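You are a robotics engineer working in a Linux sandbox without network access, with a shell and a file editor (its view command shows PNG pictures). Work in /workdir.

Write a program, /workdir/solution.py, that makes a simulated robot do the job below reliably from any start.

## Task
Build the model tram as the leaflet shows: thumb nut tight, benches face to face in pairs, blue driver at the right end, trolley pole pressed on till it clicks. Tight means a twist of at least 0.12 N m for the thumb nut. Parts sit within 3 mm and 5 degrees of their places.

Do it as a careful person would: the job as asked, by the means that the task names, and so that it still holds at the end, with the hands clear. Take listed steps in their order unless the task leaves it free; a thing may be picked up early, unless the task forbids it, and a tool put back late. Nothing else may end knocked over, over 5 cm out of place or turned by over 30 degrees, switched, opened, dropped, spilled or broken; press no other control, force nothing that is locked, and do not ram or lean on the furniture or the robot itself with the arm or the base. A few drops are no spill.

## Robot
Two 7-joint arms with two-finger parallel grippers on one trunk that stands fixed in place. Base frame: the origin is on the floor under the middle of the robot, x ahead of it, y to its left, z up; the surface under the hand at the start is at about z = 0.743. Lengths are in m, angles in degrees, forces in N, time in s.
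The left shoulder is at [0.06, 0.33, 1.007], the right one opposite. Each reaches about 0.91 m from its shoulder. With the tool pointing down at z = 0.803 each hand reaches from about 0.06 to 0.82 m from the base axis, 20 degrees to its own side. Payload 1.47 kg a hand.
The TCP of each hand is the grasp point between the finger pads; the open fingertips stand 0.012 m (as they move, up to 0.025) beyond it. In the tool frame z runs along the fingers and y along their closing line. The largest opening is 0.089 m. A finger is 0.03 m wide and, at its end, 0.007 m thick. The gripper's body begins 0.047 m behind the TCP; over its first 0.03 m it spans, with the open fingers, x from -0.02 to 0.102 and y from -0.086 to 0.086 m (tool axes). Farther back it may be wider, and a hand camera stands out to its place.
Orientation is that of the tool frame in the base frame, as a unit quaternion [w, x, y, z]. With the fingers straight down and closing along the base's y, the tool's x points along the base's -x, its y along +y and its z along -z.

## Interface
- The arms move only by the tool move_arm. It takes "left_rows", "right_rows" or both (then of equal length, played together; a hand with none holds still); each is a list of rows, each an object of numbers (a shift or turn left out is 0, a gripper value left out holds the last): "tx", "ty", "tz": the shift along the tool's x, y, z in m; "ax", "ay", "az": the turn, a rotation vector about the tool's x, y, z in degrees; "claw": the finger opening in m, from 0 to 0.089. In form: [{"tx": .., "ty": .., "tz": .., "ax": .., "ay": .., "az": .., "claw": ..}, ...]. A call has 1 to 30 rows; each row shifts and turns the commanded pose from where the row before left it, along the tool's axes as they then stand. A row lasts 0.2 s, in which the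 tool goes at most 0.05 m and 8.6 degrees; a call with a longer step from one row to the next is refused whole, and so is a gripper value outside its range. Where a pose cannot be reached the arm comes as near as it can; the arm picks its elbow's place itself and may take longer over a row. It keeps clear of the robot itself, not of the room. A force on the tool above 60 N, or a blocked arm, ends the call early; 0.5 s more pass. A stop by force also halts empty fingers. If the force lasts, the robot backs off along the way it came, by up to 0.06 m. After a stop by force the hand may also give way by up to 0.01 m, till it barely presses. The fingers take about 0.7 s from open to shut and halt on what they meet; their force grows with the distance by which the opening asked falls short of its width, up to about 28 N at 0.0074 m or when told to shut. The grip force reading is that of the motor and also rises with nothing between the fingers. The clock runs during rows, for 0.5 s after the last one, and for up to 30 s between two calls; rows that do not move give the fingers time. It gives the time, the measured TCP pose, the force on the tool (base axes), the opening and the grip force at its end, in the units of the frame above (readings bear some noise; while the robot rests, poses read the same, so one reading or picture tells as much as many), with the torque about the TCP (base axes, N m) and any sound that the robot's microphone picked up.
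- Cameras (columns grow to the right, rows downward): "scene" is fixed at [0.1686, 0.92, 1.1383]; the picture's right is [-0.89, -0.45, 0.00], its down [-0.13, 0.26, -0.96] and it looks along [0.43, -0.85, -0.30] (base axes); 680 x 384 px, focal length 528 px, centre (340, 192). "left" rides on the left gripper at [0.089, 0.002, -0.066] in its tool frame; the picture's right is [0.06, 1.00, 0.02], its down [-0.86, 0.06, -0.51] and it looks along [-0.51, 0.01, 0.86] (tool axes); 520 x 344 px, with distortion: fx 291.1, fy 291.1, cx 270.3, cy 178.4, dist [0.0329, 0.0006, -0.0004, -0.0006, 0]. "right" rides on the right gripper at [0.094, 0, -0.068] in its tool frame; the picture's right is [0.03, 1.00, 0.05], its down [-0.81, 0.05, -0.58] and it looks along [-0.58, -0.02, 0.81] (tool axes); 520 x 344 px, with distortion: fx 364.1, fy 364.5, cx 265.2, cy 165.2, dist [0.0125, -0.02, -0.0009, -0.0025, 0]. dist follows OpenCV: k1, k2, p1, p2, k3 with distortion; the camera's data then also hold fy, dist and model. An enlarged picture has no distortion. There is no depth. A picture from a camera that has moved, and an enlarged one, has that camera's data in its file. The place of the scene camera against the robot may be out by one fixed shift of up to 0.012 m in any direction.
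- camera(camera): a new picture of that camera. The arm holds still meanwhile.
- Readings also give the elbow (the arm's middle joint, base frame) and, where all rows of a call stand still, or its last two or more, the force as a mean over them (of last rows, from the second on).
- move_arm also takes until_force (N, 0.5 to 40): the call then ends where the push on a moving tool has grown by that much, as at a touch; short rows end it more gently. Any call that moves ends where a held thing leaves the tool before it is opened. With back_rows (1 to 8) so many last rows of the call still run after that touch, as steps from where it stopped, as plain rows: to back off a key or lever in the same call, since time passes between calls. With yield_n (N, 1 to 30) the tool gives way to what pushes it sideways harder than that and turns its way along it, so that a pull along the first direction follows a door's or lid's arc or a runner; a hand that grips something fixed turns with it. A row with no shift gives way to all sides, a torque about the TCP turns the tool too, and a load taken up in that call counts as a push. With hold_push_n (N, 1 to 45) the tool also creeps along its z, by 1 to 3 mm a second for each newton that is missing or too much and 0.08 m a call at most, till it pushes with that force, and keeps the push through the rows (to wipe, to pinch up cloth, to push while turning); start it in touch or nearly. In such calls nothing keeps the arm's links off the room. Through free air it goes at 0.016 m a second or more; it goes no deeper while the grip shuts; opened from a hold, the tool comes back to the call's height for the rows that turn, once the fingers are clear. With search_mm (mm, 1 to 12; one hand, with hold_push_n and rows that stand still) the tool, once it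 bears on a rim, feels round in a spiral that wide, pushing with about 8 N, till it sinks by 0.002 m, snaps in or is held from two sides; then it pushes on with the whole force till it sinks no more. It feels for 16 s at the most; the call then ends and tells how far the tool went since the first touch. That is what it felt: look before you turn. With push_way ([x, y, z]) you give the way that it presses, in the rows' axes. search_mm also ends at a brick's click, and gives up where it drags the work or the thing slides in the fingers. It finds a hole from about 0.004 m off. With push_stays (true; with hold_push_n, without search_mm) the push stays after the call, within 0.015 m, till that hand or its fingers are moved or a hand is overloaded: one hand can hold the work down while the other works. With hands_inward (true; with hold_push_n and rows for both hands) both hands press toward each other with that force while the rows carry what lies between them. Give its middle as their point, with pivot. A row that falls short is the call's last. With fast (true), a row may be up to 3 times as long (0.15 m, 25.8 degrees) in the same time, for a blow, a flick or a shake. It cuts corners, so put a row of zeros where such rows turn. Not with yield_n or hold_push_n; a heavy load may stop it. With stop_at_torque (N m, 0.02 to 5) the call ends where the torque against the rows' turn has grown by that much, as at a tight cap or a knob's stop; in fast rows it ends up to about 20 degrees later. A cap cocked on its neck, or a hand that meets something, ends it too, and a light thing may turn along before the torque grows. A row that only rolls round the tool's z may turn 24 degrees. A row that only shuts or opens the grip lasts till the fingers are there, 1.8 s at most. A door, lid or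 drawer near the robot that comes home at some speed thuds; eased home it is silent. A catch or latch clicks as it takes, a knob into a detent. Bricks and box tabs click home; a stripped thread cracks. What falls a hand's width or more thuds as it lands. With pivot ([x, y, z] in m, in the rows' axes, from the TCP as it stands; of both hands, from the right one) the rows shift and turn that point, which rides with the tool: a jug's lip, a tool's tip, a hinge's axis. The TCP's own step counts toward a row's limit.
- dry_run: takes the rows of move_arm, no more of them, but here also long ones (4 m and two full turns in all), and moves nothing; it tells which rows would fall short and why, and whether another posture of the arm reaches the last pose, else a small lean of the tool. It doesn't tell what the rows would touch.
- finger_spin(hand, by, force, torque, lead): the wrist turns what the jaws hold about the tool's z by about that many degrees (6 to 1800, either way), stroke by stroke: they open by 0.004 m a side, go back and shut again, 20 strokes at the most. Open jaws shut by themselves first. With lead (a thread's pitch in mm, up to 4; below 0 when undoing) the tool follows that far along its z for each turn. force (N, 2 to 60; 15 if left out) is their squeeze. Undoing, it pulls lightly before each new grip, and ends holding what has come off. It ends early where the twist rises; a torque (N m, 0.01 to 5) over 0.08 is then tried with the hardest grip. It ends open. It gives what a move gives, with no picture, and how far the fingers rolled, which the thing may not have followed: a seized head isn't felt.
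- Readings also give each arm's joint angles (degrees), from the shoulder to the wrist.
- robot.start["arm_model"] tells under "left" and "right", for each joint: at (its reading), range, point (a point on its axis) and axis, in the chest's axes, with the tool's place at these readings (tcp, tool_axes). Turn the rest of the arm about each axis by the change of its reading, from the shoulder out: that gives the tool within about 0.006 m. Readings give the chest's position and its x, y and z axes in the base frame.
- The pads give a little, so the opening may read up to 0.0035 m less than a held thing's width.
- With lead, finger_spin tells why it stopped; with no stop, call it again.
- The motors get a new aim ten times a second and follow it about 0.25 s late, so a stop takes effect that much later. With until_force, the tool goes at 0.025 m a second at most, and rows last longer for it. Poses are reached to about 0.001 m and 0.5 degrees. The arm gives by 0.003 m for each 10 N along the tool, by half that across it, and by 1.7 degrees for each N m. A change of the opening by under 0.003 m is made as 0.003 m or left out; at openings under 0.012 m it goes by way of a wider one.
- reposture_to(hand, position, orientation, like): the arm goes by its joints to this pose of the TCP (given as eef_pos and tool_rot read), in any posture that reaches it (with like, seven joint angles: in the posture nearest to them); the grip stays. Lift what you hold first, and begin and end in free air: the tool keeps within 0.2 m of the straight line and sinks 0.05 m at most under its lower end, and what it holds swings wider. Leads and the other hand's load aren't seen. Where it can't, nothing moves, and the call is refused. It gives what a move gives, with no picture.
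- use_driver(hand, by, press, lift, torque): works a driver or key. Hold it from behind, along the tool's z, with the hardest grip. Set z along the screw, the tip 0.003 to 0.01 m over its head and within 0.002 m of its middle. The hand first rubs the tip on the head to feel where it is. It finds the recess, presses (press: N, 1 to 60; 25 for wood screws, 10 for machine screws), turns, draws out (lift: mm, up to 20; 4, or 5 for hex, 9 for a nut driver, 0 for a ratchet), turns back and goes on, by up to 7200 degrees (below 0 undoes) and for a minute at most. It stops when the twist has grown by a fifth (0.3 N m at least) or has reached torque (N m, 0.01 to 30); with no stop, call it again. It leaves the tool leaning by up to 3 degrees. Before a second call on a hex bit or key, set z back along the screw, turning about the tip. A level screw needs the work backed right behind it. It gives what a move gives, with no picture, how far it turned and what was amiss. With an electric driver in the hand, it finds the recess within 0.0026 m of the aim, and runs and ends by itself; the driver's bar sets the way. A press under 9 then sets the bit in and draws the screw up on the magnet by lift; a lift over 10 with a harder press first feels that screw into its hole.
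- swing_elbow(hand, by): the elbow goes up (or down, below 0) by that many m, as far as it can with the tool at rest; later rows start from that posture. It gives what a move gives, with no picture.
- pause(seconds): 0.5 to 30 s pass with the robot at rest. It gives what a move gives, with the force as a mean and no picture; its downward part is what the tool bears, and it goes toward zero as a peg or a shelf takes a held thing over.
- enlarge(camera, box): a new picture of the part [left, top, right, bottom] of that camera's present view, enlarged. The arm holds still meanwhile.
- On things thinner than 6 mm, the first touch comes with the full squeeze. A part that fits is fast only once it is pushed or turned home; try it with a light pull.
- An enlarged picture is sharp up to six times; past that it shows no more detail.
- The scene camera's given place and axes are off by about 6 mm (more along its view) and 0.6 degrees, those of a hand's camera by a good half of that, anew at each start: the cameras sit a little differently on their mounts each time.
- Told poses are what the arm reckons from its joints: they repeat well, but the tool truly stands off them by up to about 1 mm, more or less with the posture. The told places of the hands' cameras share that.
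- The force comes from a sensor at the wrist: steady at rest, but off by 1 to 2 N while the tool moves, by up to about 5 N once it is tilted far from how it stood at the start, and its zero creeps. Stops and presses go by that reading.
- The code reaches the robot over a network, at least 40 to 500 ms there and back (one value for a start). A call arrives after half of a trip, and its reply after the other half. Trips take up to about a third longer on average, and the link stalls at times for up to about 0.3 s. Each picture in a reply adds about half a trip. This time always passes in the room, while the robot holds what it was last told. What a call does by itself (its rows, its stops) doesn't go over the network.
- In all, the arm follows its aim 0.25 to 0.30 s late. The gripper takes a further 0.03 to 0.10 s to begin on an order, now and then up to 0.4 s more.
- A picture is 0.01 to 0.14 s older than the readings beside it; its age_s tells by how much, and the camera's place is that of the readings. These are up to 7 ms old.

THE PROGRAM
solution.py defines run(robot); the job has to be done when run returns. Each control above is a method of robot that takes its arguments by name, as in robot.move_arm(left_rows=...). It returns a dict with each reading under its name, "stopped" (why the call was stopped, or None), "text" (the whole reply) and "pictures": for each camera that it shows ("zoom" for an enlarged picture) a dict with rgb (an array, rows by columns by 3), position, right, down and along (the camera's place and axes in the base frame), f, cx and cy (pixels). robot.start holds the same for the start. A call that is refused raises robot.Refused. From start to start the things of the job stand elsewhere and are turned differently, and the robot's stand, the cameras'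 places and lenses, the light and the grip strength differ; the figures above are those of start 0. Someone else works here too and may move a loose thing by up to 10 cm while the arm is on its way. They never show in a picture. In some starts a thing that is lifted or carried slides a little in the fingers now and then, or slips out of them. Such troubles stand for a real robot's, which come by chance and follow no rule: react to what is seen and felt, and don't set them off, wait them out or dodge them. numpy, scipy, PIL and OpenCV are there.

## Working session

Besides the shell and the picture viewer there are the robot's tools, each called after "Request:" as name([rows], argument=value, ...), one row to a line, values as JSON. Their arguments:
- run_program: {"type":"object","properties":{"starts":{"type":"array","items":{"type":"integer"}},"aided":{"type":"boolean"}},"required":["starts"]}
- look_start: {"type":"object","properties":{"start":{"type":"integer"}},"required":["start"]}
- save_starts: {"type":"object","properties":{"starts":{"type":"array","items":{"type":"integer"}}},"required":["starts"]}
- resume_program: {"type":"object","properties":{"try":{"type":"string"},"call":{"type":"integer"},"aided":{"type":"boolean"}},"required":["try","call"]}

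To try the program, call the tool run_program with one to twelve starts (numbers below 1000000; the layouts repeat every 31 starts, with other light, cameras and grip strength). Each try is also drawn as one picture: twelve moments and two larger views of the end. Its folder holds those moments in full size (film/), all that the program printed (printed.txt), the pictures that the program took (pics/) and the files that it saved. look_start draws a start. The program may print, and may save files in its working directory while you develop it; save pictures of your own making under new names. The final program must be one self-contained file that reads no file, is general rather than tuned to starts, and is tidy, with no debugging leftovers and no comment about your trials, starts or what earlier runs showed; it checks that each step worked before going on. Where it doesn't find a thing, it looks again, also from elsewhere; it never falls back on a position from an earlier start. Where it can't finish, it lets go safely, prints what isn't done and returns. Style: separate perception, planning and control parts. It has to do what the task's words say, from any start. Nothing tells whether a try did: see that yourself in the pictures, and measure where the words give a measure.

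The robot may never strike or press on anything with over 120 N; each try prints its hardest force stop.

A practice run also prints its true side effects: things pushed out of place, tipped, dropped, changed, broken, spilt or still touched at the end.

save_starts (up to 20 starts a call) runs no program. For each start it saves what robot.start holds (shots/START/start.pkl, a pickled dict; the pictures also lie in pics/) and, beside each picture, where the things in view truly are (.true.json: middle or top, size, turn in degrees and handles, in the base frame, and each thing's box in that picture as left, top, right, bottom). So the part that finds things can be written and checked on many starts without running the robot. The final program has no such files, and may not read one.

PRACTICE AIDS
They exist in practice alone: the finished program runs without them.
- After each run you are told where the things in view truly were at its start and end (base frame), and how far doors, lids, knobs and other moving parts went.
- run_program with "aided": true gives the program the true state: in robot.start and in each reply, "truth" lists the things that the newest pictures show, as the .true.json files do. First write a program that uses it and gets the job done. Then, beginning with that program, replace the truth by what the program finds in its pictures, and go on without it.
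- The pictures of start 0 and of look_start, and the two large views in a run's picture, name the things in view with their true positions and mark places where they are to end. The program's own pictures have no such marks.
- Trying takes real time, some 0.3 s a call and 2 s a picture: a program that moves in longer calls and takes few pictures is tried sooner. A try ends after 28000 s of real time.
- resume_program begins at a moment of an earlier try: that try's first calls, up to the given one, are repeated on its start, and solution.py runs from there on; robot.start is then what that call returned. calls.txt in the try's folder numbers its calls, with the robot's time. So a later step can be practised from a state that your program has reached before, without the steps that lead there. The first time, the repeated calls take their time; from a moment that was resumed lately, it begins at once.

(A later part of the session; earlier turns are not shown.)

```bash
cd /workdir && cat src/b_kit.py src/e_reach.py
```

```text
# ======================================================================================
# The kit: what the things look like, where they can be held, and where they belong
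# ======================================================================================

COLOURS = {
    'table': (67, 85, 66), 'red': (115, 40, 37), 'blue': (33, 49, 90), 'brown': (70, 42, 26),
    'yellow': (125, 86, 13), 'cream': (170, 162, 140), 'brass': (90, 65, 10), 'wood': (140, 108, 72),
    'black': (36, 36, 34), 'grey': (89, 90, 90), 'steel': (105, 105, 98), 'cobble': (100, 94, 85),
    'kerb': (46, 43, 38), 'white': (150, 146, 135), 'skin': (115, 90, 62), 'finger': (30, 29, 25),
    'stripe': (75, 48, 22),
}
PAINT = {name: number for number, name in enumerate(COLOURS)}
ENDS = (-1, 1)
ALONG_X, ALONG_Y = turn((0, 90, 0)), turn((-90, 0, 0))


def plinth_solids():
    solids = [block(260, 110, (0, 11.99), 'kerb'), block(260, 110, (11.97, 12), 'cobble'),
              block(60, (-55.4, -54), (1.5, 10), 'brass'), block(26, 20, (12, 40), 'black'),
              lathe([(6, 40), (6, 62.5), (4, 64)], 'steel')]
    for y in (-15, 15):
        solids.append(block(260, 2.6, (12, 15), 'kerb', (0, y)))
        for x, way in itertools.product((-32, 32), ENDS):
            solids.append(Solid([(x + way * dx, y + dy, z) for dy in (-3, 3) for dx, z in
                                 ((5.2, 15), (5.2, 16.5), (11, 22.5), (14, 22.5), (14, 15))], 'black'))
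    return solids


def wheelset_solids():
    solids = [rod(21.8, (12.5, 17.5), 'black', sides=20), rod(21.8, (-17.5, -12.5), 'black', sides=20),
              rod(12, 25, 'grey'), rod(4, 52, 'steel')]
    return [solid.moved(ALONG_Y) for solid in solids]


def truck_solids():
    solids = [block(108, 50, (16, 20), 'black'), rod(6.8, (16, 20))]
    for end in ENDS:
        solids += [block(108, 5.3, (0, 16), 'black', (0, end * 22.35)), rod(6, (20, 24.5), 'black', (end * 39, 0)),
                   lathe([(6, 24.5), (4, 26)], 'steel', (end * 39, 0))]
    return solids


def floor_solids():
    solids = [block(220, 58, (0, 3), 'red'), block(220, 58, (3, 8), 'wood'), rod(6.6, (0, 8))]
    for end in ENDS:
        solids += [block(16.8, 24.8, (3, 8), at=(end * 24, 0)), block(16.8, 24.8, (3, 8), at=(end * 54, 0)),
                   rod(12.8, (3, 8), at=(end * 74, 0)), block(22.7, 48.7, (3, 8), at=(end * 95, 0)),
                   block(132.7, 10.7, (3, 8), at=(0, end * 21)), rod(6.6, (0, 8), at=(end * 39, 0))]
    return solids


def nut_solids():
    return [rod(12, (0, 4), 'brass'), rod(20.76, (4, 13), 'brass', sides=12).moved(turn(Z * 15)), rod(6.6, (0, 13))]


def bench_solids():
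    return [block(15.7, 23.8, (0.8, 12.7), 'brown'), block((-7.8, -4.3), 23.7, (12.7, 28.4), 'brown'),
            block((-4.3, 7.7), 22.9, (12.7, 14.6), 'red'), block(12, 20, (0, 0.8), 'brown')]


def figure_solids(paint):
    return [lathe([(12, 0), (12, 22.3), (5.4, 27.3)], paint), lathe([(11.9, 35.6), (9.2, 39)], paint),
            lathe([(5.2, 27.3), (9, 29.9), (10.4, 32.5), (9, 35.6)], 'skin')]


def side_solids():
    wall = (-3, 1)
    return [block(132, 10, (0, 4.8), 'yellow'), block(132, wall, (4.8, 26.5), 'yellow'),
            block(132, wall, (48, 56), 'cream'), block(132, (-3.4, -2), (22.5, 26.3), 'stripe'),
            *[block(4.8, wall, (26.5, 48), 'cream', (post * 21.2, 0)) for post in range(-3, 4)]]


def cab_solids():
    front = (7, 11)
    solids = [block(22, 48, (0, 4), 'yellow'), block(front, 48, (0, 26.5), 'yellow'),
              block(front, 48, (48, 56), 'cream'), block((11, 11.4), 48, (22, 25.5), 'stripe'),
              rod(9, (11, 12.5), 'brass').moved(shift(z=15) @ ALONG_X)]
    for end in ENDS:
        wall = (0, end * 22)
        solids += [block(22, 4, (0, 26.5), 'yellow', wall), block(22, 4, (48, 56), 'cream', wall),
                   block(front, 4, (26.5, 48), 'cream', wall), block((-11, -7), 4, (26.5, 48), 'cream', wall),
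                   block(front, 4, (26.5, 48), 'cream', (0, end * 8))]
    return solids


def roof_solids():
    plug = np.vstack([block(198, 33.7, (0, 6)).points, block(202.7, 38.3, (2.6, 6)).points])
    return [Solid(plug, 'grey'), block(224, 55.8, (6, 13), 'grey'), block(135, 29, (13, 20.6), 'cream'),
            block(139, 32.3, (20.6, 22.6), 'grey'), lathe([(5.7, 22.6), (5.7, 29.5), (3.8, 31)], 'brass'),
            *[block(12.6, 26.5, (8, 13), at=(end * 94, 0)) for end in ENDS]]


def box_solids():
    return [block(11.9, 25.8, (0, 16.2), 'red'), block(12.1, 20.2, (5.4, 14.5), 'white')]


POLE_BASE_HEIGHT = 14.5
POLE_ROD = shift(z=13.25) @ turn((0, -61.2, 0))


def pole_solids():
    return [lathe([(24, 0.1), (24, 11.3), (23.2, 13), (5, 15)], 'black', sides=24),
            rod(2.1, (3, 69.1), 'brass', sides=12).moved(POLE_ROD),
            rod(5.9, 2.2, 'brass', sides=12).moved(POLE_ROD @ shift(z=69.1) @ ALONG_Y)]


RACK_SLOTS = [shift(0, end * 22, 4) for end in ENDS]


def rack_solids():
    return [block(150, 76, (0, 9), 'wood'), *[block(132.6, 10.6, (0, 5)).moved(slot) for slot in RACK_SLOTS]]


def leaflet_shape(ys):
    """The sloping leaflet as a flight of steps; its lower edge runs along y."""
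    return Shape([block((x, 210), ys, (0, 1.7 * (x + 10)), 'white') for x in range(0, 170, 10)])


def finger_solids():
    """One finger and its links; the origin is at the tip of its pad, z runs toward the tip."""
    links = np.vstack([block(28, (2, 16), (-40, -34)).points, block(28, (-8, 54), (-75, -62)).points])
    return [block(29, (0, 2), (-36, -0.5), 'finger'), block(31, (2, 7.1), (-37, 0), 'finger'),
            block(16, (7.1, 14), (-45, -8.2), 'finger'), Solid(links, 'finger')]


SHAPES = {kind: Shape(solids) for kind, solids in {
    'plinth': plinth_solids(), 'wheelset': wheelset_solids(), 'truck': truck_solids(), 'floor': floor_solids(),
    'nut': nut_solids(), 'bench': bench_solids(), 'driver': figure_solids('blue'),
    'passenger': figure_solids('red'), 'side': side_solids(), 'cab': cab_solids(), 'roof': roof_solids(),
    'box': box_solids(), 'pole': pole_solids(), 'rack': rack_solids(),
    'tray': [block(81, 54, (0, 6), 'wood')], 'peg': [block(40, 44, (0, 7.6), 'wood'), rod(5.6, (7.6, 14.5), 'wood')],
    'finger': finger_solids(),
}.items()}


def stocked_rack(*ways):
    """The rack with a side in each slot for which a turn is given."""
    sides = [Body('side', slot @ turn(Z * way)) for slot, way in zip(RACK_SLOTS, ways) if way is not None]
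    return Assembly([Body('rack', np.eye(4)), *sides])


def scaled(shape, scale):
    return Shape([solid.moved(np.diag([scale, scale, 1, 1])) for solid in shape.solids])


SHAPES['full rack'] = stocked_rack(0, 180)
VARIANTS = {
    'full rack': [stocked_rack(*ways) for ways in itertools.product((0, 180), repeat=2)],
    'rack': [stocked_rack(*ways) for ways in itertools.product((0, 180, None), repeat=2) if None in ways],
    **{kind: [scaled(SHAPES[kind], scale) for scale in (0.88, 0.94, 1, 1.06, 1.12)] for kind in ('tray', 'peg')},
}
COUNTS = {'plinth': 1, 'floor': 1, 'roof': 1, 'side': 2, 'rack': 1, 'full rack': 1, 'truck': 1, 'tray': 1, 'cab': 2,
          'peg': 1, 'wheelset': 2, 'pole': 1, 'bench': 4, 'box': 2, 'nut': 1, 'driver': 1, 'passenger': 1}
FIXTURES = ('leaflet', 'rack', 'tray', 'peg', 'stray')
FIGURES = ('driver', 'passenger')
ROUND = ('nut', *FIGURES)
ONE_WAY = ('bench', 'side', 'cab', 'pole')
SQUAT = ('nut', 'bench', 'box')

# The directions of a fallen part that may point up, in the order of how hard it is to right the part from there.
LYING_UPS = {
    'truck': [Y, unit(0.24 * Y - Z)], 'floor': [-Z], 'roof': [unit(0.59 * Y - Z)], 'nut': [X, -Z], 'driver': [X],
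    'passenger': [X], 'bench': [-X, Y, -Y, X], 'cab': [X, -X, Y, -Y, -Z], 'box': [Y, X, -Z],
    'side': [unit(Y - 0.04 * Z), unit(-Y - 0.08 * Z)],
}


def usual_ups(kind):
    """The directions of a thing that point up while it rests in its usual way."""
    return [unit(np.array([0.17, end, 0.02])) for end in ENDS] if kind == 'pole' else [Z]


def faces(kind):
    return usual_ups(kind) + LYING_UPS.get(kind, [])


def resting(kind, up, yaw, spot):
    """The pose of a thing that rests with its middle over a spot."""
    shape, pose = SHAPES[kind], turn(Z * yaw) @ turn(swing(up, Z))
    return shift(*(spot - np.r_[apply(pose, shape.middle)[:2], apply(pose, shape.hull)[:, 2].min()])) @ pose


def likenesses(kind):
    """The turns that leave a part as it is."""
    if kind in ROUND:
        return [turn(Z * angle) for angle in range(0, 360, 30)]
    if kind == 'wheelset':
        return [turn(Z * end) @ turn(Y * roll) for end in (0, 180) for roll in range(0, 360, 15)]
    return [np.eye(4)] if kind in ONE_WAY else [np.eye(4), turn(Z * 180)]


def releases(kind, up):
    """The poses, against one at rest, in which a part may be let go, with their costs; squat parts tip home."""
    rest, found = resting(kind, up, 0, np.zeros(3)), {}
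    tilts = [20 * end * axis for end in ENDS for axis in (X, Y) if kind in SQUAT]
    for tilt, likeness in itertools.product([np.zeros(3), *tilts], likenesses(kind)):
        pose = turn(tilt) @ rest @ likeness
        pose = shift(z=-Body(kind, pose).hull[:, 2].min()) @ pose
        found.setdefault(tuple(pose[2, :3].round(2)), (norm(tilt) / 4, inv(rest) @ pose))
    return list(found.values())


def at_rest(body, level):
    """A fitted pose, spun level where the part is round, and put on the table where it is all but there."""
    pose, shape = body.pose, body.shape
    if body.kind in ROUND and (body.kind in FIGURES or abs(pose[2, 2]) < 0.9):
        pose = pose @ turn(Z * heading(pose[2]))
    if body.kind == 'wheelset':
        pose = pose @ turn(Y * heading(pose[2, [2, 0]]))
    if apply(pose, shape.hull)[:, 2].min() > level + 2.5:
        return pose
    if pose[2, 2] > 0 and norm(pose[2, :2]) * shape.radius < 1.5:
        pose = nudge(pose, np.r_[0, 0, 0, swing(pose[:3, 2], Z)], body.middle)
    return shift(z=level - apply(pose, shape.hull)[:, 2].min()) @ pose


def sits_at(body, place):
    """Whether a part is well within the allowed distance and angle of a place."""
    miss = gap(inv(place) @ body.pose, np.eye(4), body.shape.middle)
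    counted = (1, 1, 0) if body.kind in ROUND else (1, 0, 1) if body.kind == 'wheelset' else (1, 1, 1)
    return norm(miss[:3]) < 2.5 and norm(miss[3:] * counted) < 4


# Where a face tells a thing's front from its back: the marked strip and a plain one, as (xs, y, zs).
MARKS = {
    'plinth': ((np.linspace(-26, 26, 27), -55, (4, 6, 8)), (np.r_[-100:-40:4, 40:100:4], -55, (4, 6, 8))),
    'side': ((np.linspace(-55, 55, 40), -3, (23.7, 24.7)), (np.linspace(-55, 55, 40), -3, (15, 18))),
}
ABOUT_FACE = {'plinth': turn(Z * 180), 'side': shift(y=-2) @ turn(Z * 180)}

AROUND = [apply(turn(Z * angle), Y) for angle in range(0, 180, 30)]


def across(width, axes, xs=(0,), ys=(0,), zs=(0,)):
    """Where fingers can take a part: the points between the pads, their closing lines, and the width there."""
    return [(np.array(point), axis, width) for *point, axis in itertools.product(xs, ys, zs, axes)]


PINCHES = {
    'plinth': across(20, [Y], zs=[33]) + across(26, [X], zs=[33]),
    'wheelset': across(52, [Y]) + across(21.8, [X], ys=(-15, 15)),
    'truck': across(50, [Y], (0, -40, 40), zs=(6, 13)) + across(20, [Z], (-44, 44), (-21, 21), [10]),
    'floor': across(58, [Y], (0, -45, 45, -85, 85), zs=[4]) + across(8, [Z], (-74, 74), (-25, 25), [4]),
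    'nut': across(20.3, AROUND, zs=(5, 8.5, 12)),
    'bench': across(24, [Y], [-3], zs=[13]) + across(24, [Y], [-6], zs=[19]) + across(24, [Y], [6], zs=[11])
    + across(16, [X], ys=(0, -8, 8), zs=[10]),
    **dict.fromkeys(FIGURES, across(12, AROUND, zs=(17, 21)) + across(39, [Z], zs=[19.5])),
    'side': across(4, [Y], (0, -42, 42), [-1], [47]) + across(10, [Y], (-42, 42), zs=[2.4])
    + across(56, [unit(Z - 0.08 * Y)], (0, -42, 42, -58, 58), [-1], [28]) + across(56, [unit(Z + 0.04 * Y)], (0, -42, 42, -58, 58), zs=[28]),
    'cab': across(48, [Y], zs=(8, 21, 48)) + across(22, [X], ys=(-19, 19), zs=(8, 21, 48)),
    'roof': across(56, [Y], (0, -40, 40, -80, 80), zs=[9]) + across(38.3, [Y], (0, -40, 40), zs=[2.3])
    + across(7, [Z], (-45, 45), (-24, 24), [9.5]) + across(6, AROUND, zs=[28.3]),
    'box': across(26, [Y], zs=[10]) + across(26, [Y], (-4.5, 4.5), zs=(1.5, 14.7)) + across(12, [X], ys=(0, -8, 8), zs=(4, 11)),
    'pole': [(apply(POLE_ROD, Z * along), POLE_ROD[:3, 0], 2.3) for along in (28, 40, 47)],
}

# The grip from above with which a part is built in: where the fingertips end, and the width along y.
SEATING_GRIPS = {
    'wheelset': ((0, 0, -7), 52), 'truck': ((0, 0, 6), 50), 'floor': ((0, 0, 1.3), 58), 'nut': ((0, 0, 5), 20.3),
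    'bench': ((0, 0, 7.5), 24), 'driver': ((7.5, 0, 12), 12), 'passenger': ((7.5, 0, 12), 12),
    'side': ((0, -1, 35), 4), 'cab': ((0, 0, 22), 48), 'roof': ((0, 0, 4), 56), 'box': ((0, 0, 7.5), 26),
    'pole': ((5, 0, 3), 24),
}

# How high above its seat a part stays till it is turned or pressed home.
LOOSE_HEIGHTS = {'nut': 6.2, 'pole': 1.5}

# Free spots on the plinth where a fingertip can hold it down.
PLINTH_CORNERS = list(itertools.product((-123, 123), (-48, 48), [12]))


def is_grip_usable(kind, slip):
    """Whether the fingers still clear a part's neighbours after it slid by a step, in the tool's axes."""
    return abs(slip[0]) < (3.5 if kind in ROUND else 7) and slip[2] > -2 and abs(slip[4]) < 10


def either_way(*edges):
    return list(itertools.product(*[[(edge, slant), (-edge, slant)] for edge, slant in edges]))


# A foot enters its pocket aslant. Each way of entry lists the edges that lead, in their order, with their slants.
ENTRIES = {
    'bench': either_way((12 * Y, 7), (8 * X, 10)), 'side': either_way((66 * X, 1.5), (-5 * Y, 12)),
    'cab': either_way((24 * Y, 3.5), (11 * X, 8)), 'box': either_way((13 * Y, 6.5), (6 * X, 13)),
    **dict.fromkeys(FIGURES, [((6 * X, 14),), *either_way((6 * Y, 14))]),
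}


def slanted(entry, offsets=(0, 0), shares=(1, 1)):
    """A part's pose against its seat, with each leading edge moved outward and dipped by a share of its slant."""
    pose, corner = np.eye(4), np.zeros(3)
    for (edge, slant), offset, share in zip(entry, offsets, shares):
        pose = shift(*offset * unit(edge)) @ pose @ turn(np.cross(Z, unit(edge)) * slant * share)
        corner = corner + edge
    return shift(*corner) @ pose @ shift(*-corner)


@dataclass(eq=False)
class Seat:
    """Where a part belongs: its pose on an earlier part, and how far it slides down into it."""
    name: str
    kind: str
    base: str
    pose: np.ndarray
    depth: float


def facing(x, y, z, way):
    return shift(x, y, z) @ turn(Z * (0 if way > 0 else 180))


# The leaflet's steps in their order; x runs to the right for one who reads the plinth's nameplate.
SEATS = [
    Seat('left wheelset', 'wheelset', 'plinth', shift(-32, 0, 26), 9),
    Seat('right wheelset', 'wheelset', 'plinth', shift(32, 0, 26), 9),
    Seat('truck', 'truck', 'plinth', shift(z=24), 24),
    Seat('floor', 'floor', 'truck', shift(z=20), 20),
    Seat('thumb nut', 'nut', 'floor', shift(z=8), 12),
    *[Seat(f'bench {number}', 'bench', 'floor', facing(x, 0, 3, way), 5)
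      for number, (x, way) in enumerate(((-54, 1), (-24, -1), (24, 1), (54, -1)), 1)],
    Seat('driver', 'driver', 'floor', facing(74, 0, 3, 1), 5),
    Seat('passenger', 'passenger', 'floor', facing(-74, 0, 3, -1), 5),
    Seat('near side', 'side', 'floor', facing(0, -21, 3, 1), 5),
    Seat('far side', 'side', 'floor', facing(0, 21, 3, -1), 5),
    Seat('right cab', 'cab', 'floor', facing(95, 0, 3, 1), 5),
    Seat('left cab', 'cab', 'floor', facing(-95, 0, 3, -1), 5),
    Seat('roof', 'roof', 'floor', shift(z=53), 6),
    Seat('right destination box', 'box', 'roof', shift(94, 0, 8), 5),
    Seat('left destination box', 'box', 'roof', shift(-94, 0, 8), 5),
    Seat('trolley pole', 'pole', 'roof', shift(z=22.6), 8.4),
]


# ======================================================================================
# Planning: what an arm reaches, and ways that keep the hand off things
# ======================================================================================

SIDES = {'left': 1, 'right': -1}
OTHER = {'left': 'right', 'right': 'left'}
WIDEST = 88.5
DOWN = np.diag([1.0, -1.0, -1.0, 1.0])


def shoulder(side):
    return np.array([60.0, 330.0 * SIDES[side], 1007.0])


class Posture:
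    """How an arm with its elbow up stands for each of an array of tool poses."""
    UPPER, FORE, FORE_KINK, OFFSET, HAND = 297.7, 351.2, np.radians(12.75), 76.0, 247.0

    def __init__(self, poses, side):
        along = poses[..., :3, 2]
        flange = poses[..., :3, 3] - self.HAND * along - shoulder(side)
        outward = unit(np.cross(along, np.cross(Z, flange)))
        for _ in range(6):
            wrist = flange - self.OFFSET * outward
            length = np.clip(norm(wrist), 100, self.UPPER + self.FORE - 0.01)[..., None]
            dip = np.arccos((length ** 2 + self.FORE ** 2 - self.UPPER ** 2) / (2 * length * self.FORE))
            way, hinge = unit(wrist), unit(np.cross(Z, wrist))
            self.forearm = way * np.cos(dip + self.FORE_KINK) + np.cross(hinge, way) * np.sin(dip + self.FORE_KINK)
            axis = np.cross(self.forearm, along)
            sense = np.where(dot(axis, hinge) < -0.1, -1.0, 1.0)
            outward = unit(outward + 1.5 * unit(np.cross(along, axis * sense)))
        self.wrist, self.stretch = wrist + shoulder(side), norm(wrist)
        self.bend = (sense * np.degrees(np.arccos(np.clip(dot(self.forearm, along), -1, 1))))[..., 0]
        self.roll = heading((dot(poses[..., :3, 0], outward), dot(poses[..., :3, 1], outward)))[..., 0]
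        self.twist = heading((dot(axis * sense, hinge), dot(axis * sense, np.cross(hinge, self.forearm))))[..., 0]

    @property
    def strain(self):
        """Zero in comfort, growing toward the arm's limits, and infinite past them."""
        def past(value, easy, limit):
            return np.maximum(0, (value - easy) / (limit - easy))

        shares = np.array([past(self.stretch, 615, 647), past(self.stretch, 260, 170),
                           past(np.abs(self.roll), 125, 165), past(self.bend, 125, 160)])
        return np.where(shares.max(0) < 1, 3 * (shares ** 2).sum(0) + 3 * np.minimum(1, past(self.bend, 22, 5)), np.inf)


def within_reach(poses, side):
    """Tool poses drawn in toward the shoulder as far as the arm's length asks."""
    posture, poses = Posture(poses, side), poses.copy()
    poses[..., :2, 3] -= unit((posture.wrist - shoulder(side))[..., :2]) * np.maximum(0, posture.stretch - 644)[..., None]
    return poses


def tip_length(opening):
    """How far the fingertips stand beyond the TCP."""
    return np.sqrt(54.7 ** 2 - (opening / 2 - 9.4) ** 2) - 29.7


def fingers_at(tool, opening):
    return [Body('finger', tool @ turn((0, 0, angle)) @ shift(0, opening / 2, tip_length(opening)))
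            for angle in (0, 180)]


def lean_and_yaw(pose, side, roll=None):
    """A tool's lean off the vertical, and its yaw counted on from the middle of the wrist's range."""
    lean = swing(-Z, pose[:3, 2])
    posture = Posture(pose, side)
    near = heading(posture.wrist - shoulder(side)) + (posture.roll if roll is None else roll)
    return np.r_[lean[:2], near + wrap(heading((turn(-lean) @ pose)[:3, 0]) - near)]


def sweep(start, goal, side, roll):
    """Poses on the straight line between two, turning the way that the wrist allows."""
    first, last = np.r_[start[:3, 3], lean_and_yaw(start, side, roll)], np.r_[goal[:3, 3], lean_and_yaw(goal, side)]
    count = int(max(norm((last - first)[:3]) / 40, norm((last - first)[3:]) / 8)) + 2
    return np.array([shift(*p[:3]) @ turn((*p[3:5], 0)) @ turn(Z * p[5]) @ DOWN
                     for p in np.linspace(first, last, count)])


class Hand:
    """The room that a gripper takes at an opening: as a shape, and as points on fingers, body and wrist."""
    BODY = [block((-22, 30), 106, (-80, -47), 'white'), block(74, 106, (-150, -80), 'white'),
            block((-57, -31), 32, (-122, -80), 'finger'), block((73, 113), 40, (-102, -62), 'finger'),
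            Solid([(x, y, z) for x, z in ((37, -120), (37, -140), (85, -90), (85, -105)) for y in (-9, 9)], 'finger')]
    WRIST = rod(96, (-295, -150), 'white', sides=8)

    def __init__(self, opening):
        pieces = [[solid.moved(finger.pose) for finger in fingers_at(np.eye(4), opening)]
                  for solid in SHAPES['finger'].solids]
        self.shape = Shape([*sum(pieces, []), *self.BODY, self.WRIST])
        self.fingers = np.vstack([solid.skin(4) for solid in sum(pieces[:3], [])])
        self.body = np.vstack([solid.skin(14) for solid in pieces[3] + self.BODY])
        self.wrist = self.WRIST.skin(30)


@functools.cache
def hand_at(opening):
    return Hand(min(opening, WIDEST))


def waiting_pose(table, side):
    """Where a hand waits while the other one works: as far out to its side as walls allow."""
    spots = [np.r_[apply(turn(Z * SIDES[side] * angle), X * 370)[:2] + shoulder(side)[:2], table.level + 230]
             for angle in range(55, -5, -5)]
    return shift(*next((spot for spot in spots if table.wall_gap(spot) > 110), spots[-1])) @ DOWN


class Terrain:
    """The heights of the things on the table, each spread sideways by a few margins."""
    CELL, CORNER, CELLS = 2.0, np.array([0.0, -1000.0]), np.array([700, 1000])
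    TALLEST_LOOSE = 60.0

    def __init__(self, table, bodies):
        self.table = table
        self.other_hand = {side: waiting_pose(table, other)[:2, 3] + (20, 0) for side, other in OTHER.items()}
        self.top = np.full(self.CELLS[::-1], table.level, np.float32)
        pieces = [apply(body.pose, solid.points) for body in bodies for solid in body.shape.solids if solid.paint]
        for points in sorted(pieces, key=lambda points: points[:, 2].max()):
            cv2.fillConvexPoly(self.top, cv2.convexHull(self.cells(points)), float(points[:, 2].max()))
        self.spread = {margin: cv2.dilate(self.top, np.ones((margin + 1,) * 2, np.uint8)) for margin in (2, 8, 22)}

    def cells(self, points):
        return np.clip(np.rint((points[..., :2] - self.CORNER) / self.CELL), 0, self.CELLS - 1).astype(np.int32)

    def height(self, points, margin=2):
        cells = self.cells(points)
        return self.spread[margin][cells[..., 1], cells[..., 0]]

    def above(self, points, margin):
        return (points[..., 2] - self.height(points, margin)).min(-1)

    def free_radius(self, points):
        empty = cv2.distanceTransform((self.top < self.table.level + 1).astype(np.uint8), cv2.DIST_L2, 5)
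        cells = self.cells(points)
        return np.minimum(self.CELL * empty[cells[..., 1], cells[..., 0]], self.table.edge_gap(points) - 25)

    def headroom(self, poses, opening, side, margins=(2, 8)):
        """How far tool poses could sink before hand or forearm meet something; far below zero where they cannot be."""
        below, beside = self._room(poses, opening, side, margins)
        return np.where(beside > 0, below, -1000)

    def _room(self, poses, opening, side, margins):
        """The room below hand and forearm, and beside them toward the walls and the other hand."""
        hand, posture = hand_at(round(opening)), Posture(poses, side)
        ring = np.array([(0, 0, -55), *[apply(turn(Z * angle), (55, 0, -35)) for angle in range(0, 360, 45)]])
        arm = np.concatenate([apply_each(poses, hand.wrist),
                              *[(posture.wrist - back * posture.forearm)[..., None, :] + ring for back in (0, 90, 180)]], -2)
        body = apply_each(poses, hand.body)
        below = np.min([self.above(apply_each(poses, hand.fingers), margins[0]),
                        self.above(body, margins[1]) - 5, self.above(arm, 22) - 10], 0)
        beside = np.min([self.table.wall_gap(body).min(-1) + 10, self.table.wall_gap(arm).min(-1) - 15,
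                         *[norm(points[..., :2] - self.other_hand[side]).min(-1) - 115 for points in (body, arm)]], 0)
        return below, beside

    def route(self, arm, goal):
        """Poses from an arm's present one to a goal that rise just enough to pass over things; None if there is no way."""
        poses, opening, load = sweep(arm.aim, goal, arm.side, arm.roll), arm.opening, arm.load
        room, beside = self._room(poses, opening, arm.side, (22, 22))
        lowest = apply_each(poses @ load.pose, load.shape.skin) if load else apply_each(poses, hand_at(round(opening)).fingers)
        if load:
            room = np.minimum(room, self.above(lowest, 22))
        if len(poses) > 2:
            room = np.minimum(room, lowest[..., 2].min(-1) - self.table.level - self.TALLEST_LOOSE)
        if room.min() < -250 or beside.min() < min(0, beside[0]) - 5:
            return None
        needed = maximum_filter1d(poses[:, 2, 3] - room + 14, 3)
        arch = np.minimum(np.maximum.accumulate(needed), np.maximum.accumulate(needed[::-1])[::-1])
        poses[:, 2, 3] = np.maximum(poses[:, 2, 3], arch)
        poses = within_reach(poses, arm.side)
        return [poses[0], *poses, poses[-1], goal]
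```

```bash
cd /workdir && cat dev/log.py dev/drop.py; cat dev/lg.sh; ls; ls runs 2>/dev/null | tail -3
```

```text
# ---------------- dev logging ----------------
import pickle, time, traceback, sys, base64, zlib
np.set_printoptions(precision=2,suppress=True,linewidth=220)
_L={'n':0,'t':0,'views':[],'truth':{}}
def log(*a): print(f"[{_L['n']} {_L['t']:.0f}s]",*a,file=_L['f'],flush=True)
class Proxy:
    def __init__(s,r): s._r=r; s.start=r.start; s.Refused=r.Refused
    def __getattr__(s,name):
        def call(**k):
            _L['n']+=1
            try: r=getattr(s._r,name)(**k)
            except s.Refused as e: log('REFUSED',name,e); raise
            _L['t']=r.get('time_s',_L['t']); tr=r.get('truth'); _L['last']=r
            if tr: _L['truth']=tr; _L['truths'].append((_L['n'],tr))
            std=('time_s','left_','right_','chest','truth','left joints allow','right joints allow')
            extra=[l for l in r['text'].splitlines() if l.strip() and not l.startswith(std)]
            if name in('finger_spin',) or name=='dry_run' and 'every row is in reach' not in r['text'] or name=='move_arm' and (r['stopped'] and 'until_force' not in k and 'stop_at_torque' not in k or any(w in ' '.join(extra) for w in ('heard','reach','left the','leant','search','slid'))): log('   <',name,' | '.join(extra)[:420])
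            if name=='reposture_to': log('   reposture',k['hand'],np.round(k['like']),'from',_L['job'].rig.arms[k['hand']].joints.round(),'to',np.round(r[k['hand']+'_joint angles']),'miss',1000*(np.array(r[k['hand']+'_eef_pos'])-k['position']),extra)
            if 'right_elbow' in r: _L['elbow']=min(_L.get('elbow',0),r['right_elbow'][1])
            if 'hold_push_n' in k: log('   < pushed',k['hold_push_n'],*[(r[s+'_ft_force'],r[s+'_eef_pos'][2]) for s in SIDES if s+'_rows' in k])
            return r
        return call
def _wrap(cls,name,before=None,after=None):
    old=getattr(cls,name)
    def new(*a,**k):
        if before: before(*a,**k)
        r=old(*a,**k)
        if after: after(r,*a,**k)
        return r
    setattr(cls,name,new)
def _pack(b): return b and (b.kind,b.pose,None if b.shape is SHAPES.get(b.kind) else [(s.points,s.paint) for s in b.shape.solids],b.examined)
def _unpack(p):
    if not p: return None
    b=Body(p[0],p[1],p[2] and Shape([Solid(*s) for s in p[2]])); b.examined=p[3]; return b
def _state(job):
    w=job.world; t=w.table
    return dict(loose=[_pack(b) for b in w.loose],model={k:_pack(b) for k,b in w.model.items()},reserved=[_pack(b) for b in w.reserved],table=(t.level,t.frame,t.low,t.high,_pack(t.leaflet)),
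      arms={s:dict(aim=a.aim,correction=a.correction,green=a.green,load=_pack(a.load),width=a.width) for s,a in job.rig.arms.items()})
def _restore(job,st):
    w=job.world; t=w.table; w.loose=[_unpack(p) for p in st['loose']]; w.model={k:_unpack(p) for k,p in st['model'].items()}; w.reserved=[_unpack(p) for p in st['reserved']]
    t.level,t.frame,t.low,t.high,l=st['table']; t.leaflet=_unpack(l)
    for s,d in st['arms'].items(): job.rig.arms[s].__dict__.update(d); job.rig.arms[s].load=_unpack(d['load'])
def _pic(v,a,*_):
    v.n=_L['n']; _L['views'].append(dict(n=v.n,side=a.side,f=v.f,cx=v.centre[0]+.5,cy=v.centre[1]+.5,pose=v.pose,tool=a.pose,opening=a.opening,green=v.green,tag=sys._getframe(2).f_code.co_name,state=_state(_L['job']),truth=_L['truth']))
_wrap(Arm,'picture',after=_pic)
def _fit(r,f,body,views,*a,**k):
    who=sys._getframe(2).f_code.co_name
    if who!='__init__':
        g=gap(f.pose,body.pose,body.shape.middle); log(f'    fit {who} {body.kind} q={f.quality:.2f} n={f.count}',f.axes.T@g)
_wrap(Fit,'__init__',after=_fit)
_wrap(World,'note',before=lambda w,b: log('    note',b.kind,b.middle.round(),round(heading(b.pose[:,0])),b.pose[2,:3]))
_wrap(Job,'__init__',after=lambda r,j,*a: _L.update(job=j))
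_wrap(Job,'move',before=lambda j,p,seat=None: p and log('PLAN',seat and seat.name,p.side,p.body.kind,p.body.middle.round(),f'cost {p.cost:.1f} w{p.width} lean {angle_between((p.body.pose@p.grip)[:3,2],-Z):.0f}','up',p.body.pose[2,:3].round(1),'ROUGH' if p.is_rough else 'seat' if p.goal is None else f'handover {p.goal[:3,3].round()}' if p.onward else f'{p.goal[:3,3].round()} {p.goal[2,:3].round(1)} to {angle_between((p.goal@p.grip)[:3,2],-Z):.0f}'))
_wrap(Job,'recover',before=lambda j,s: log('SETBACK',s[-1],len(s)))
_wrap(Job,'advance',before=lambda j,s: _L['states'].__setitem__(_L['n'],_state(j)))
_wrap(Hands,'_height',after=lambda r,h,a,s: log(f'  HEIGHT {s.name} {r:.2f} F',a.force,'T',a.torque,'off',apply(inv(h.world.place_of(s)),a.carried.pose[:3,3])))
_wrap(Hands,'_grasp',after=lambda r,h,a,p: log(f'  grasp {a.opening:.1f}/{p.width}',gap(a.load.pose,inv(p.grip)),a.force))
_wrap(Arm,'settle',after=lambda r,a,g,t=3: t>1 and log('    settled',gap(a.pose,g),'offset',a.offset))
_wrap(Eyes,'_calibrate',after=lambda r,e,a,f: log('CAL',a.side,round(r,2),gap(a.correction,np.eye(4))))
_wrap(Table,'outline',after=lambda r,T: log('TABLE',round(heading(T.frame[:,0]),1),T.frame[:2,3],T.low,T.high,T.leaflet and T.leaflet.middle))
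_wrap(Arm,'twist',before=lambda a,*_,**k: setattr(a,'_f',a.force),after=lambda r,a,an,*_,**k: (k or an==4) and log('    spun',a.pose[:3,3],round(a.opening,1),a._f,a.force,a.torque,a.roll,a.stopped and a.stopped[:17],_L['last'][OTHER[a.side]+'_ft_force']))
_wrap(Arm,'feel',after=lambda r,a,g,s,f=4: a.load and s<2 and log('    felt',r,f'{a.pose[2,3]-g[2,3]:.2f} above goal; xy',(a.pose-g)[:2,3],'F',a.force))
_wrap(Hands,'_slip_in',after=lambda r,h,a,s,e,l: log('    slipped in: F',a.force,'at',apply(inv(h.world.place_of(s)),a.carried.pose[:3,3])))
_wrap(Eyes,'_pin_down',after=lambda r,e,k,s,sp,kn: (log('  PIN',k,s.round(),round(sp),r and (r.middle.round(),r.pose[2,:3].round(2)),round(_L.get('score',0),2)),_L['pins'].append(([v['n'] for v in _L['views'][-3:]],k,s,sp,[_pack(b) for b in kn],_pack(r)))))
_wrap(Sighting,'__init__',after=lambda r,s,*a,**k: _L.update(score=s.score))
_ms=mark_strength
def mark_strength(*a):
    r=_ms(*a); log('    mark',a[1].kind,r); return r
_sw=swivelled
def swivelled(v,p):
    r=_sw(v,p); log('    swivel',gap(r,p.pose)[5],'to place',gap(r,_L['job'].world.place_of(SEATS[-1]))[5]); return r
_run=run
def run(robot):
    _L.update(f=open('log.txt','w'),states={},n=0,views=[],truths=[],pins=[]); t0=time.time()
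    try:
        if 'STATE' in globals():
            _L['n']=STATE_N; job=Job(Proxy(robot)); _restore(job,pickle.loads(zlib.decompress(base64.b64decode(STATE))))
            if 'experiment' in globals(): experiment(job)
            else:
                try:
                    for seat in SEATS:
                        if seat.name not in job.world.model: job.persist(functools.partial(job.advance,seat))
                    job.persist(functools.partial(job.hands.press_on,SEATS[-1]),5)
                except GiveUp as e: print('Giving up',e)
                job.finish()
        else: _run(Proxy(robot))
    except Exception:
        log(traceback.format_exc()); print(traceback.format_exc()[-1200:])
    finally:
        log('END real',round(time.time()-t0),'cpu',round(time.process_time()),'elbow',_L.get('elbow'))
        pickle.dump(_L['views'],open('views.pkl','wb')); pickle.dump(_L['states'],open('states.pkl','wb')); pickle.dump(_L['pins'],open('pins.pkl','wb'))
# dev only: lets go of a carried part at a random point, once for each seat, to practise the recovery
_D={'rng':None,'done':set(),'seat':None}
_travel=Arm.travel
def _dropping_travel(arm,poses,table):
    rng=_D['rng']=_D['rng'] or (_D['seat'] and np.random.default_rng(int(abs(table.level*1000))))
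    if arm.load and _D['seat'] and _D['seat'] not in _D['done']:
        _D['done'].add(_D['seat'])
        if rng.random()<DROP_RATE:
            k=int(rng.integers(3,len(poses)+1)) if len(poses)>3 else len(poses); part=list(poses[:k])
            if k>3: _travel(arm,part[:-2],table); part=part[-2:]
            if rng.random()<.5: part[-1]=shift(z=10)@part[-1]@turn(rng.uniform(-15,15,3)*(1,1,0))
            rows=rows_through(arm.aim,part,25)+[{}]*3; rows[max(0,len(rows)-6)]['claw']=min(.088,arm.opening/1000+.02); arm.aim=part[-1]
            arm.play(rows); log('DROPPED',arm.load.kind,arm.carried.middle.round(),k,len(poses)); arm.stopped='left the tool'; arm.check_grip()
    _travel(arm,poses,table)
Arm.travel=_dropping_travel
DROP_RATE=0.25
_wrap(Job,'advance',before=lambda j,s:_D.update(seat=s.name))
#!/bin/bash
# lg.sh RUN lo hi [exclude-regex] [width]
awk -F'[][ ]' -v a=$2 -v b=$3 '$2>=a && $2<=b' /workdir/runs/$1/log.txt | grep -v -E "settled|reposture|${4:-XXXX}" | sed 's/  */ /g; s/array//g; s/\[ /[/g' | cut -c1-${5:-170}
dev
pics
runs
shots
solution.py
src
start0
045_start28
045_start29
045_start30
```

```bash
cd /workdir/dev && cat rv.py && python3 rv.py 045_start23 608-626
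```

```text
# run views: from rv import *; R=Run('016'); v=R.view(246); v.world, v.arm
from lib import *
def _unpack(p):
    if not p: return None
    b=Body(p[0],p[1].copy(),p[2] and Shape([Solid(*s) for s in p[2]])); b.examined=p[3]; return b
def world_of(st):
    t=Table(0); w=World(t); w.loose=[_unpack(p) for p in st['loose']]; w.model={k:_unpack(p) for k,p in st['model'].items()}; w.reserved=[_unpack(p) for p in st['reserved']]
    t.level,t.frame,t.low,t.high,l=st['table']; t.leaflet=_unpack(l); return w
class Run:
    def __init__(s,name):
        s.dir=sorted(glob.glob(f'/workdir/runs/{name}') or glob.glob(f'/workdir/runs/{name}*'))[0]; s.meta={d['n']:d for d in pickle.load(open(s.dir+'/views.pkl','rb'))}; s.states=pickle.load(open(s.dir+'/states.pkl','rb'))
        fs=sorted(glob.glob(s.dir+'/pics/*zoom.png'),key=lambda f:int(os.path.basename(f).split('_')[0])); s.files=dict(zip(s.meta,fs[len(fs)-len(s.meta):]))
        if abs(len(fs)-len(s.meta))>1: print('pictures',len(fs),'views',len(s.meta))
    def view(s,n):
        d=dict(s.meta[n]); d['rgb']=cv2.imdecode(d['png'],1) if 'png' in d else cv2.imread(s.files[n])[...,::-1].copy()
        v=View(d,d['pose'],fingers_at(d['tool'],d['opening']),d['green']); v.n=n; v.tag=d['tag']; v.side=d['side']; v.tool=d['tool']; v.opening=d['opening']; v.world=world_of(d['state']); v.truth=d['truth']; v.arm=d['state']['arms'][v.side]
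        l=_unpack(v.arm['load']); v.held=l and l.at(v.tool@l.pose); return v
if __name__=='__main__':
    R=Run(sys.argv[1]); ims=[]; ns=[]
    for a in sys.argv[2:]:
        if '-' in a: lo,hi=map(int,a.split('-')); ns+=[n for n in R.meta if lo<=n<=hi]
        else: ns.append(int(a))
    for n in ns:
        v=R.view(n); im=overlay(v,[] if os.environ.get('RAW') else [b for b in v.world.bodies()+[v.held] if b and b.kind!='leaflet'],scale=1,text=f'{n} {v.tag} {v.side}')
        k=float(os.environ.get('K',1)); ims.append(cv2.resize(im,None,fx=k,fy=k,interpolation=cv2.INTER_AREA))
    sheet(ims,min(len(ims),int(3/k)))
```

View /workdir/dev/v/a.png

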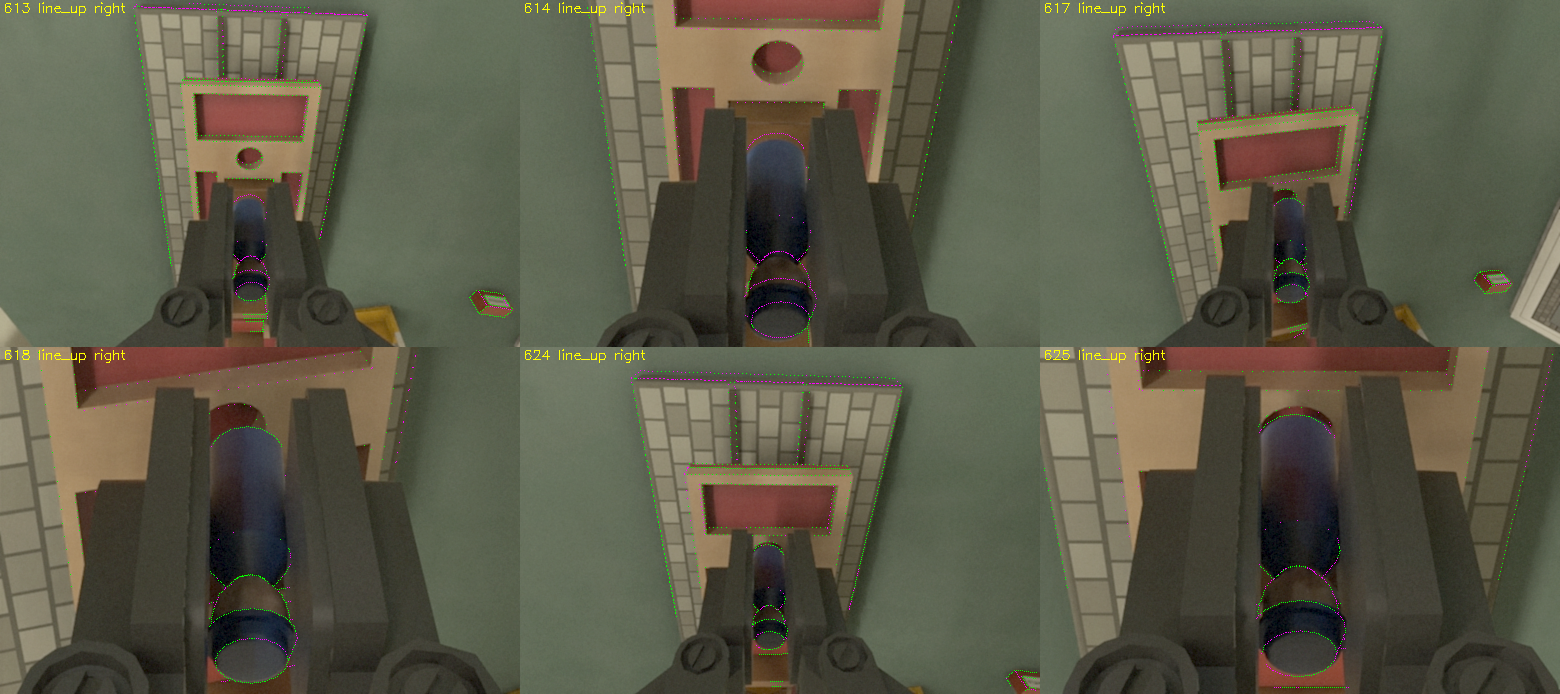

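```bash
cd /workdir && dev/lg.sh 045_start23 590 660
```

```text
[591 955s] fit check_load bench q=0.85 n=552 [-0.05 0.53 0.16 -0.04 -1.14 -0.12]
[591 955s] fit check_load bench q=0.85 n=566 [-0.63 0.63 0.83 -0.01 -0.64 -0.08]
[591 955s] fit line_up floor q=0.83 n=483 [0.27 -0.06 -0.32 -0. -0. -0.05]
[593 960s] felt True 3.14 above goal; xy [1.08 -0.13] F [1.2 0.1 1.2]
[594 965s] slipped in: F [0.1 1.6 3.8] at [-0.09 -0.69 0.55]
[595 966s] felt True 5.55 above goal; xy [0.03 -0.08] F [1.8 1.7 2. ]
[595 966s] HEIGHT bench 4 0.54 F [1.8 1.7 2. ] T [0.07 0.12 0. ] off [0.04 0.18 0.54]
[598 969s] fit _is_seated floor q=0.90 n=272 [-0.13 -0.26 -0.07 0. -0. 0.11]
[598 969s] fit <genexpr> bench q=0.81 n=360 [0.22 -0.37 0.62 -0. 0. -0.31]
[598 969s] fit <genexpr> bench q=0.83 n=362 [0.23 -0.26 0.86 -0.41 0.21 -0.3 ]
[598 969s] PLAN driver right driver [506. -413. 766.] cost 0.1 w12 lean 0 up [0. -0. 1.] seat
[603 975s] fit _fit_or_forget driver q=0.85 n=306 [-0.86 0.74 -0.29 -0. 0. 0. ]
[607 982s] grasp 11.8/12 [-0.18 0. 0.65 0. -0. 0. ] [1.3 0. 1.4]
[614 992s] fit check_load driver q=0.80 n=399 [-1.97 -0.15 0.55 -0.11 -0.3 -0.02]
[614 992s] fit check_load driver q=0.83 n=389 [-3.27 -0.08 1.77 -0.09 0.52 -0.06]
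[614 992s] fit line_up floor q=0.87 n=434 [0.12 0.11 -0.4 -0. 0. -0.04]
[618 996s] fit check_load driver q=0.81 n=447 [0.04 -0.22 -0.01 0.07 0.18 -0.01]
[618 996s] fit check_load driver q=0.81 n=446 [0.01 -0.22 0.02 0.14 0.21 -0.03]
[618 996s] fit line_up floor q=0.91 n=332 [0.01 0.18 -0.23 -0. 0. 0.02]
[620 1000s] felt True 5.59 above goal; xy [-0.16 -0.74] F [0.4 -0.4 1.1]
[621 1004s] slipped in: F [-3. -4.4 6.1] at [-0.48 1.61 3.99]
[622 1005s] felt True 9.00 above goal; xy [-1.26 0.22] F [-0.1 -1.8 1.9]
[622 1005s] HEIGHT driver 4.10 F [-0.1 -1.8 1.9] T [-0.09 0.15 0.01] off [-0.39 1.38 4.1 ]
[625 1006s] fit check_load driver q=0.80 n=458 [-0.49 0.46 0.45 0.01 0.14 -0.05]
[625 1006s] fit check_load driver q=0.80 n=455 [-1.11 0.48 1.03 0.07 0.61 -0.14]
[625 1006s] fit line_up floor q=0.89 n=307 [0.07 -0.18 -0.31 -0. -0. -0.15]
[627 1010s] felt True 6.30 above goal; xy [0.4 0.05] F [0.4 -0.2 1.2]
[628 1015s] slipped in: F [-0.5 -2.6 4. ] at [-0.55 1.4 3.6 ]
[629 1016s] felt True 8.59 above goal; xy [-1.4 -0.07] F [-0.3 -2.6 2.7]
[629 1016s] HEIGHT driver 3.63 F [-0.3 -2.6 2.7] T [-0.15 0.13 0.02] off [-0.45 1.44 3.63]
[632 1017s] fit check_load driver q=0.80 n=463 [0.2 -0.34 0.28 0.08 0.12 -0.03]
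[632 1017s] fit check_load driver q=0.80 n=461 [-0.2 -0.34 0.67 0.15 0.42 -0.09]
[632 1017s] fit line_up floor q=0.91 n=331 [-0.7 0.29 0. -0. 0. 0.2 ]
[634 1021s] felt True 5.56 above goal; xy [0.69 -0.03] F [0.3 -0.8 1. ]
[635 1026s] slipped in: F [-2.4 -4.1 5.9] at [-0.33 2.49 3.58]
[636 1027s] felt True 8.42 above goal; xy [-2.3 0.21] F [0.1 -2.4 2.2]
[636 1027s] HEIGHT driver 3.48 F [0.1 -2.4 2.2] T [-0.06 0.09 0.02] off [-0.39 2.18 3.48]
[639 1028s] fit check_load driver q=0.83 n=461 [-0.29 0.02 0.24 0.05 0.01 -0.04]
[639 1028s] fit check_load driver q=0.84 n=462 [-0.59 0.03 0.52 0.1 0.22 -0.1 ]
[639 1028s] fit line_up floor q=0.90 n=317 [-0.61 0.14 -0.04 -0. 0. 0.34]
[641 1032s] felt True 5.58 above goal; xy [0.61 -0.06] F [0.6 -0.6 1. ]
[642 1036s] slipped in: F [-2.7 -4. 5.9] at [-0.42 2. 3.54]
[643 1038s] felt True 8.63 above goal; xy [-1.62 -0.12] F [-0.2 -3.1 2.5]
[643 1038s] HEIGHT driver 3.63 F [-0.2 -3.1 2.5] T [-0.07 0.08 0.02] off [-0.38 1.7 3.63]
[646 1039s] fit check_load driver q=0.80 n=468 [0.04 0.02 0.09 -0.05 0.12 -0.03]
[646 1039s] fit check_load driver q=0.80 n=469 [-0.06 0.03 0.19 -0.08 0.19 -0.1 ]
[646 1039s] fit line_up floor q=0.90 n=316 [-0. 0.35 0.04 -0. 0. 0.17]
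[648 1043s] felt True 5.07 above goal; xy [0.28 -0.91] F [0.4 -0.4 1.4]
[649 1047s] slipped in: F [-2.8 -5.4 6.7] at [-0.8 1.64 3.26]
[650 1049s] felt True 8.12 above goal; xy [-1.68 -0.4 ] F [-0.4 -3.2 3.3]
[650 1049s] HEIGHT driver 3.19 F [-0.4 -3.2 3.3] T [-0.12 0.08 0.01] off [-0.9 1.52 3.19]
[653 1050s] fit check_load driver q=0.82 n=460 [-0.56 0.21 -0.01 0.05 0.05 -0.03]
[653 1050s] fit check_load driver q=0.82 n=463 [-0.59 0.22 0.02 0.07 0.08 -0.11]
[653 1050s] fit line_up floor q=0.90 n=307 [0.06 -0.34 0.11 -0. 0. 0.11]
[655 1054s] felt True 5.94 above goal; xy [0.11 0.23] F [0.2 -0.3 1.5]
[656 1058s] slipped in: F [-0.6 -0.9 5. ] at [1.58 1.95 3.65]
[657 1060s] felt True 8.73 above goal; xy [-1.45 1.91] F [0.2 -0.2 1.6]
[657 1060s] HEIGHT driver 3.70 F [0.2 -0.2 1.6] T [0.05 0.06 0.02] off [1.78 1.69 3.7 ]
[658 1061s] SETBACK the driver does not go in 1
```

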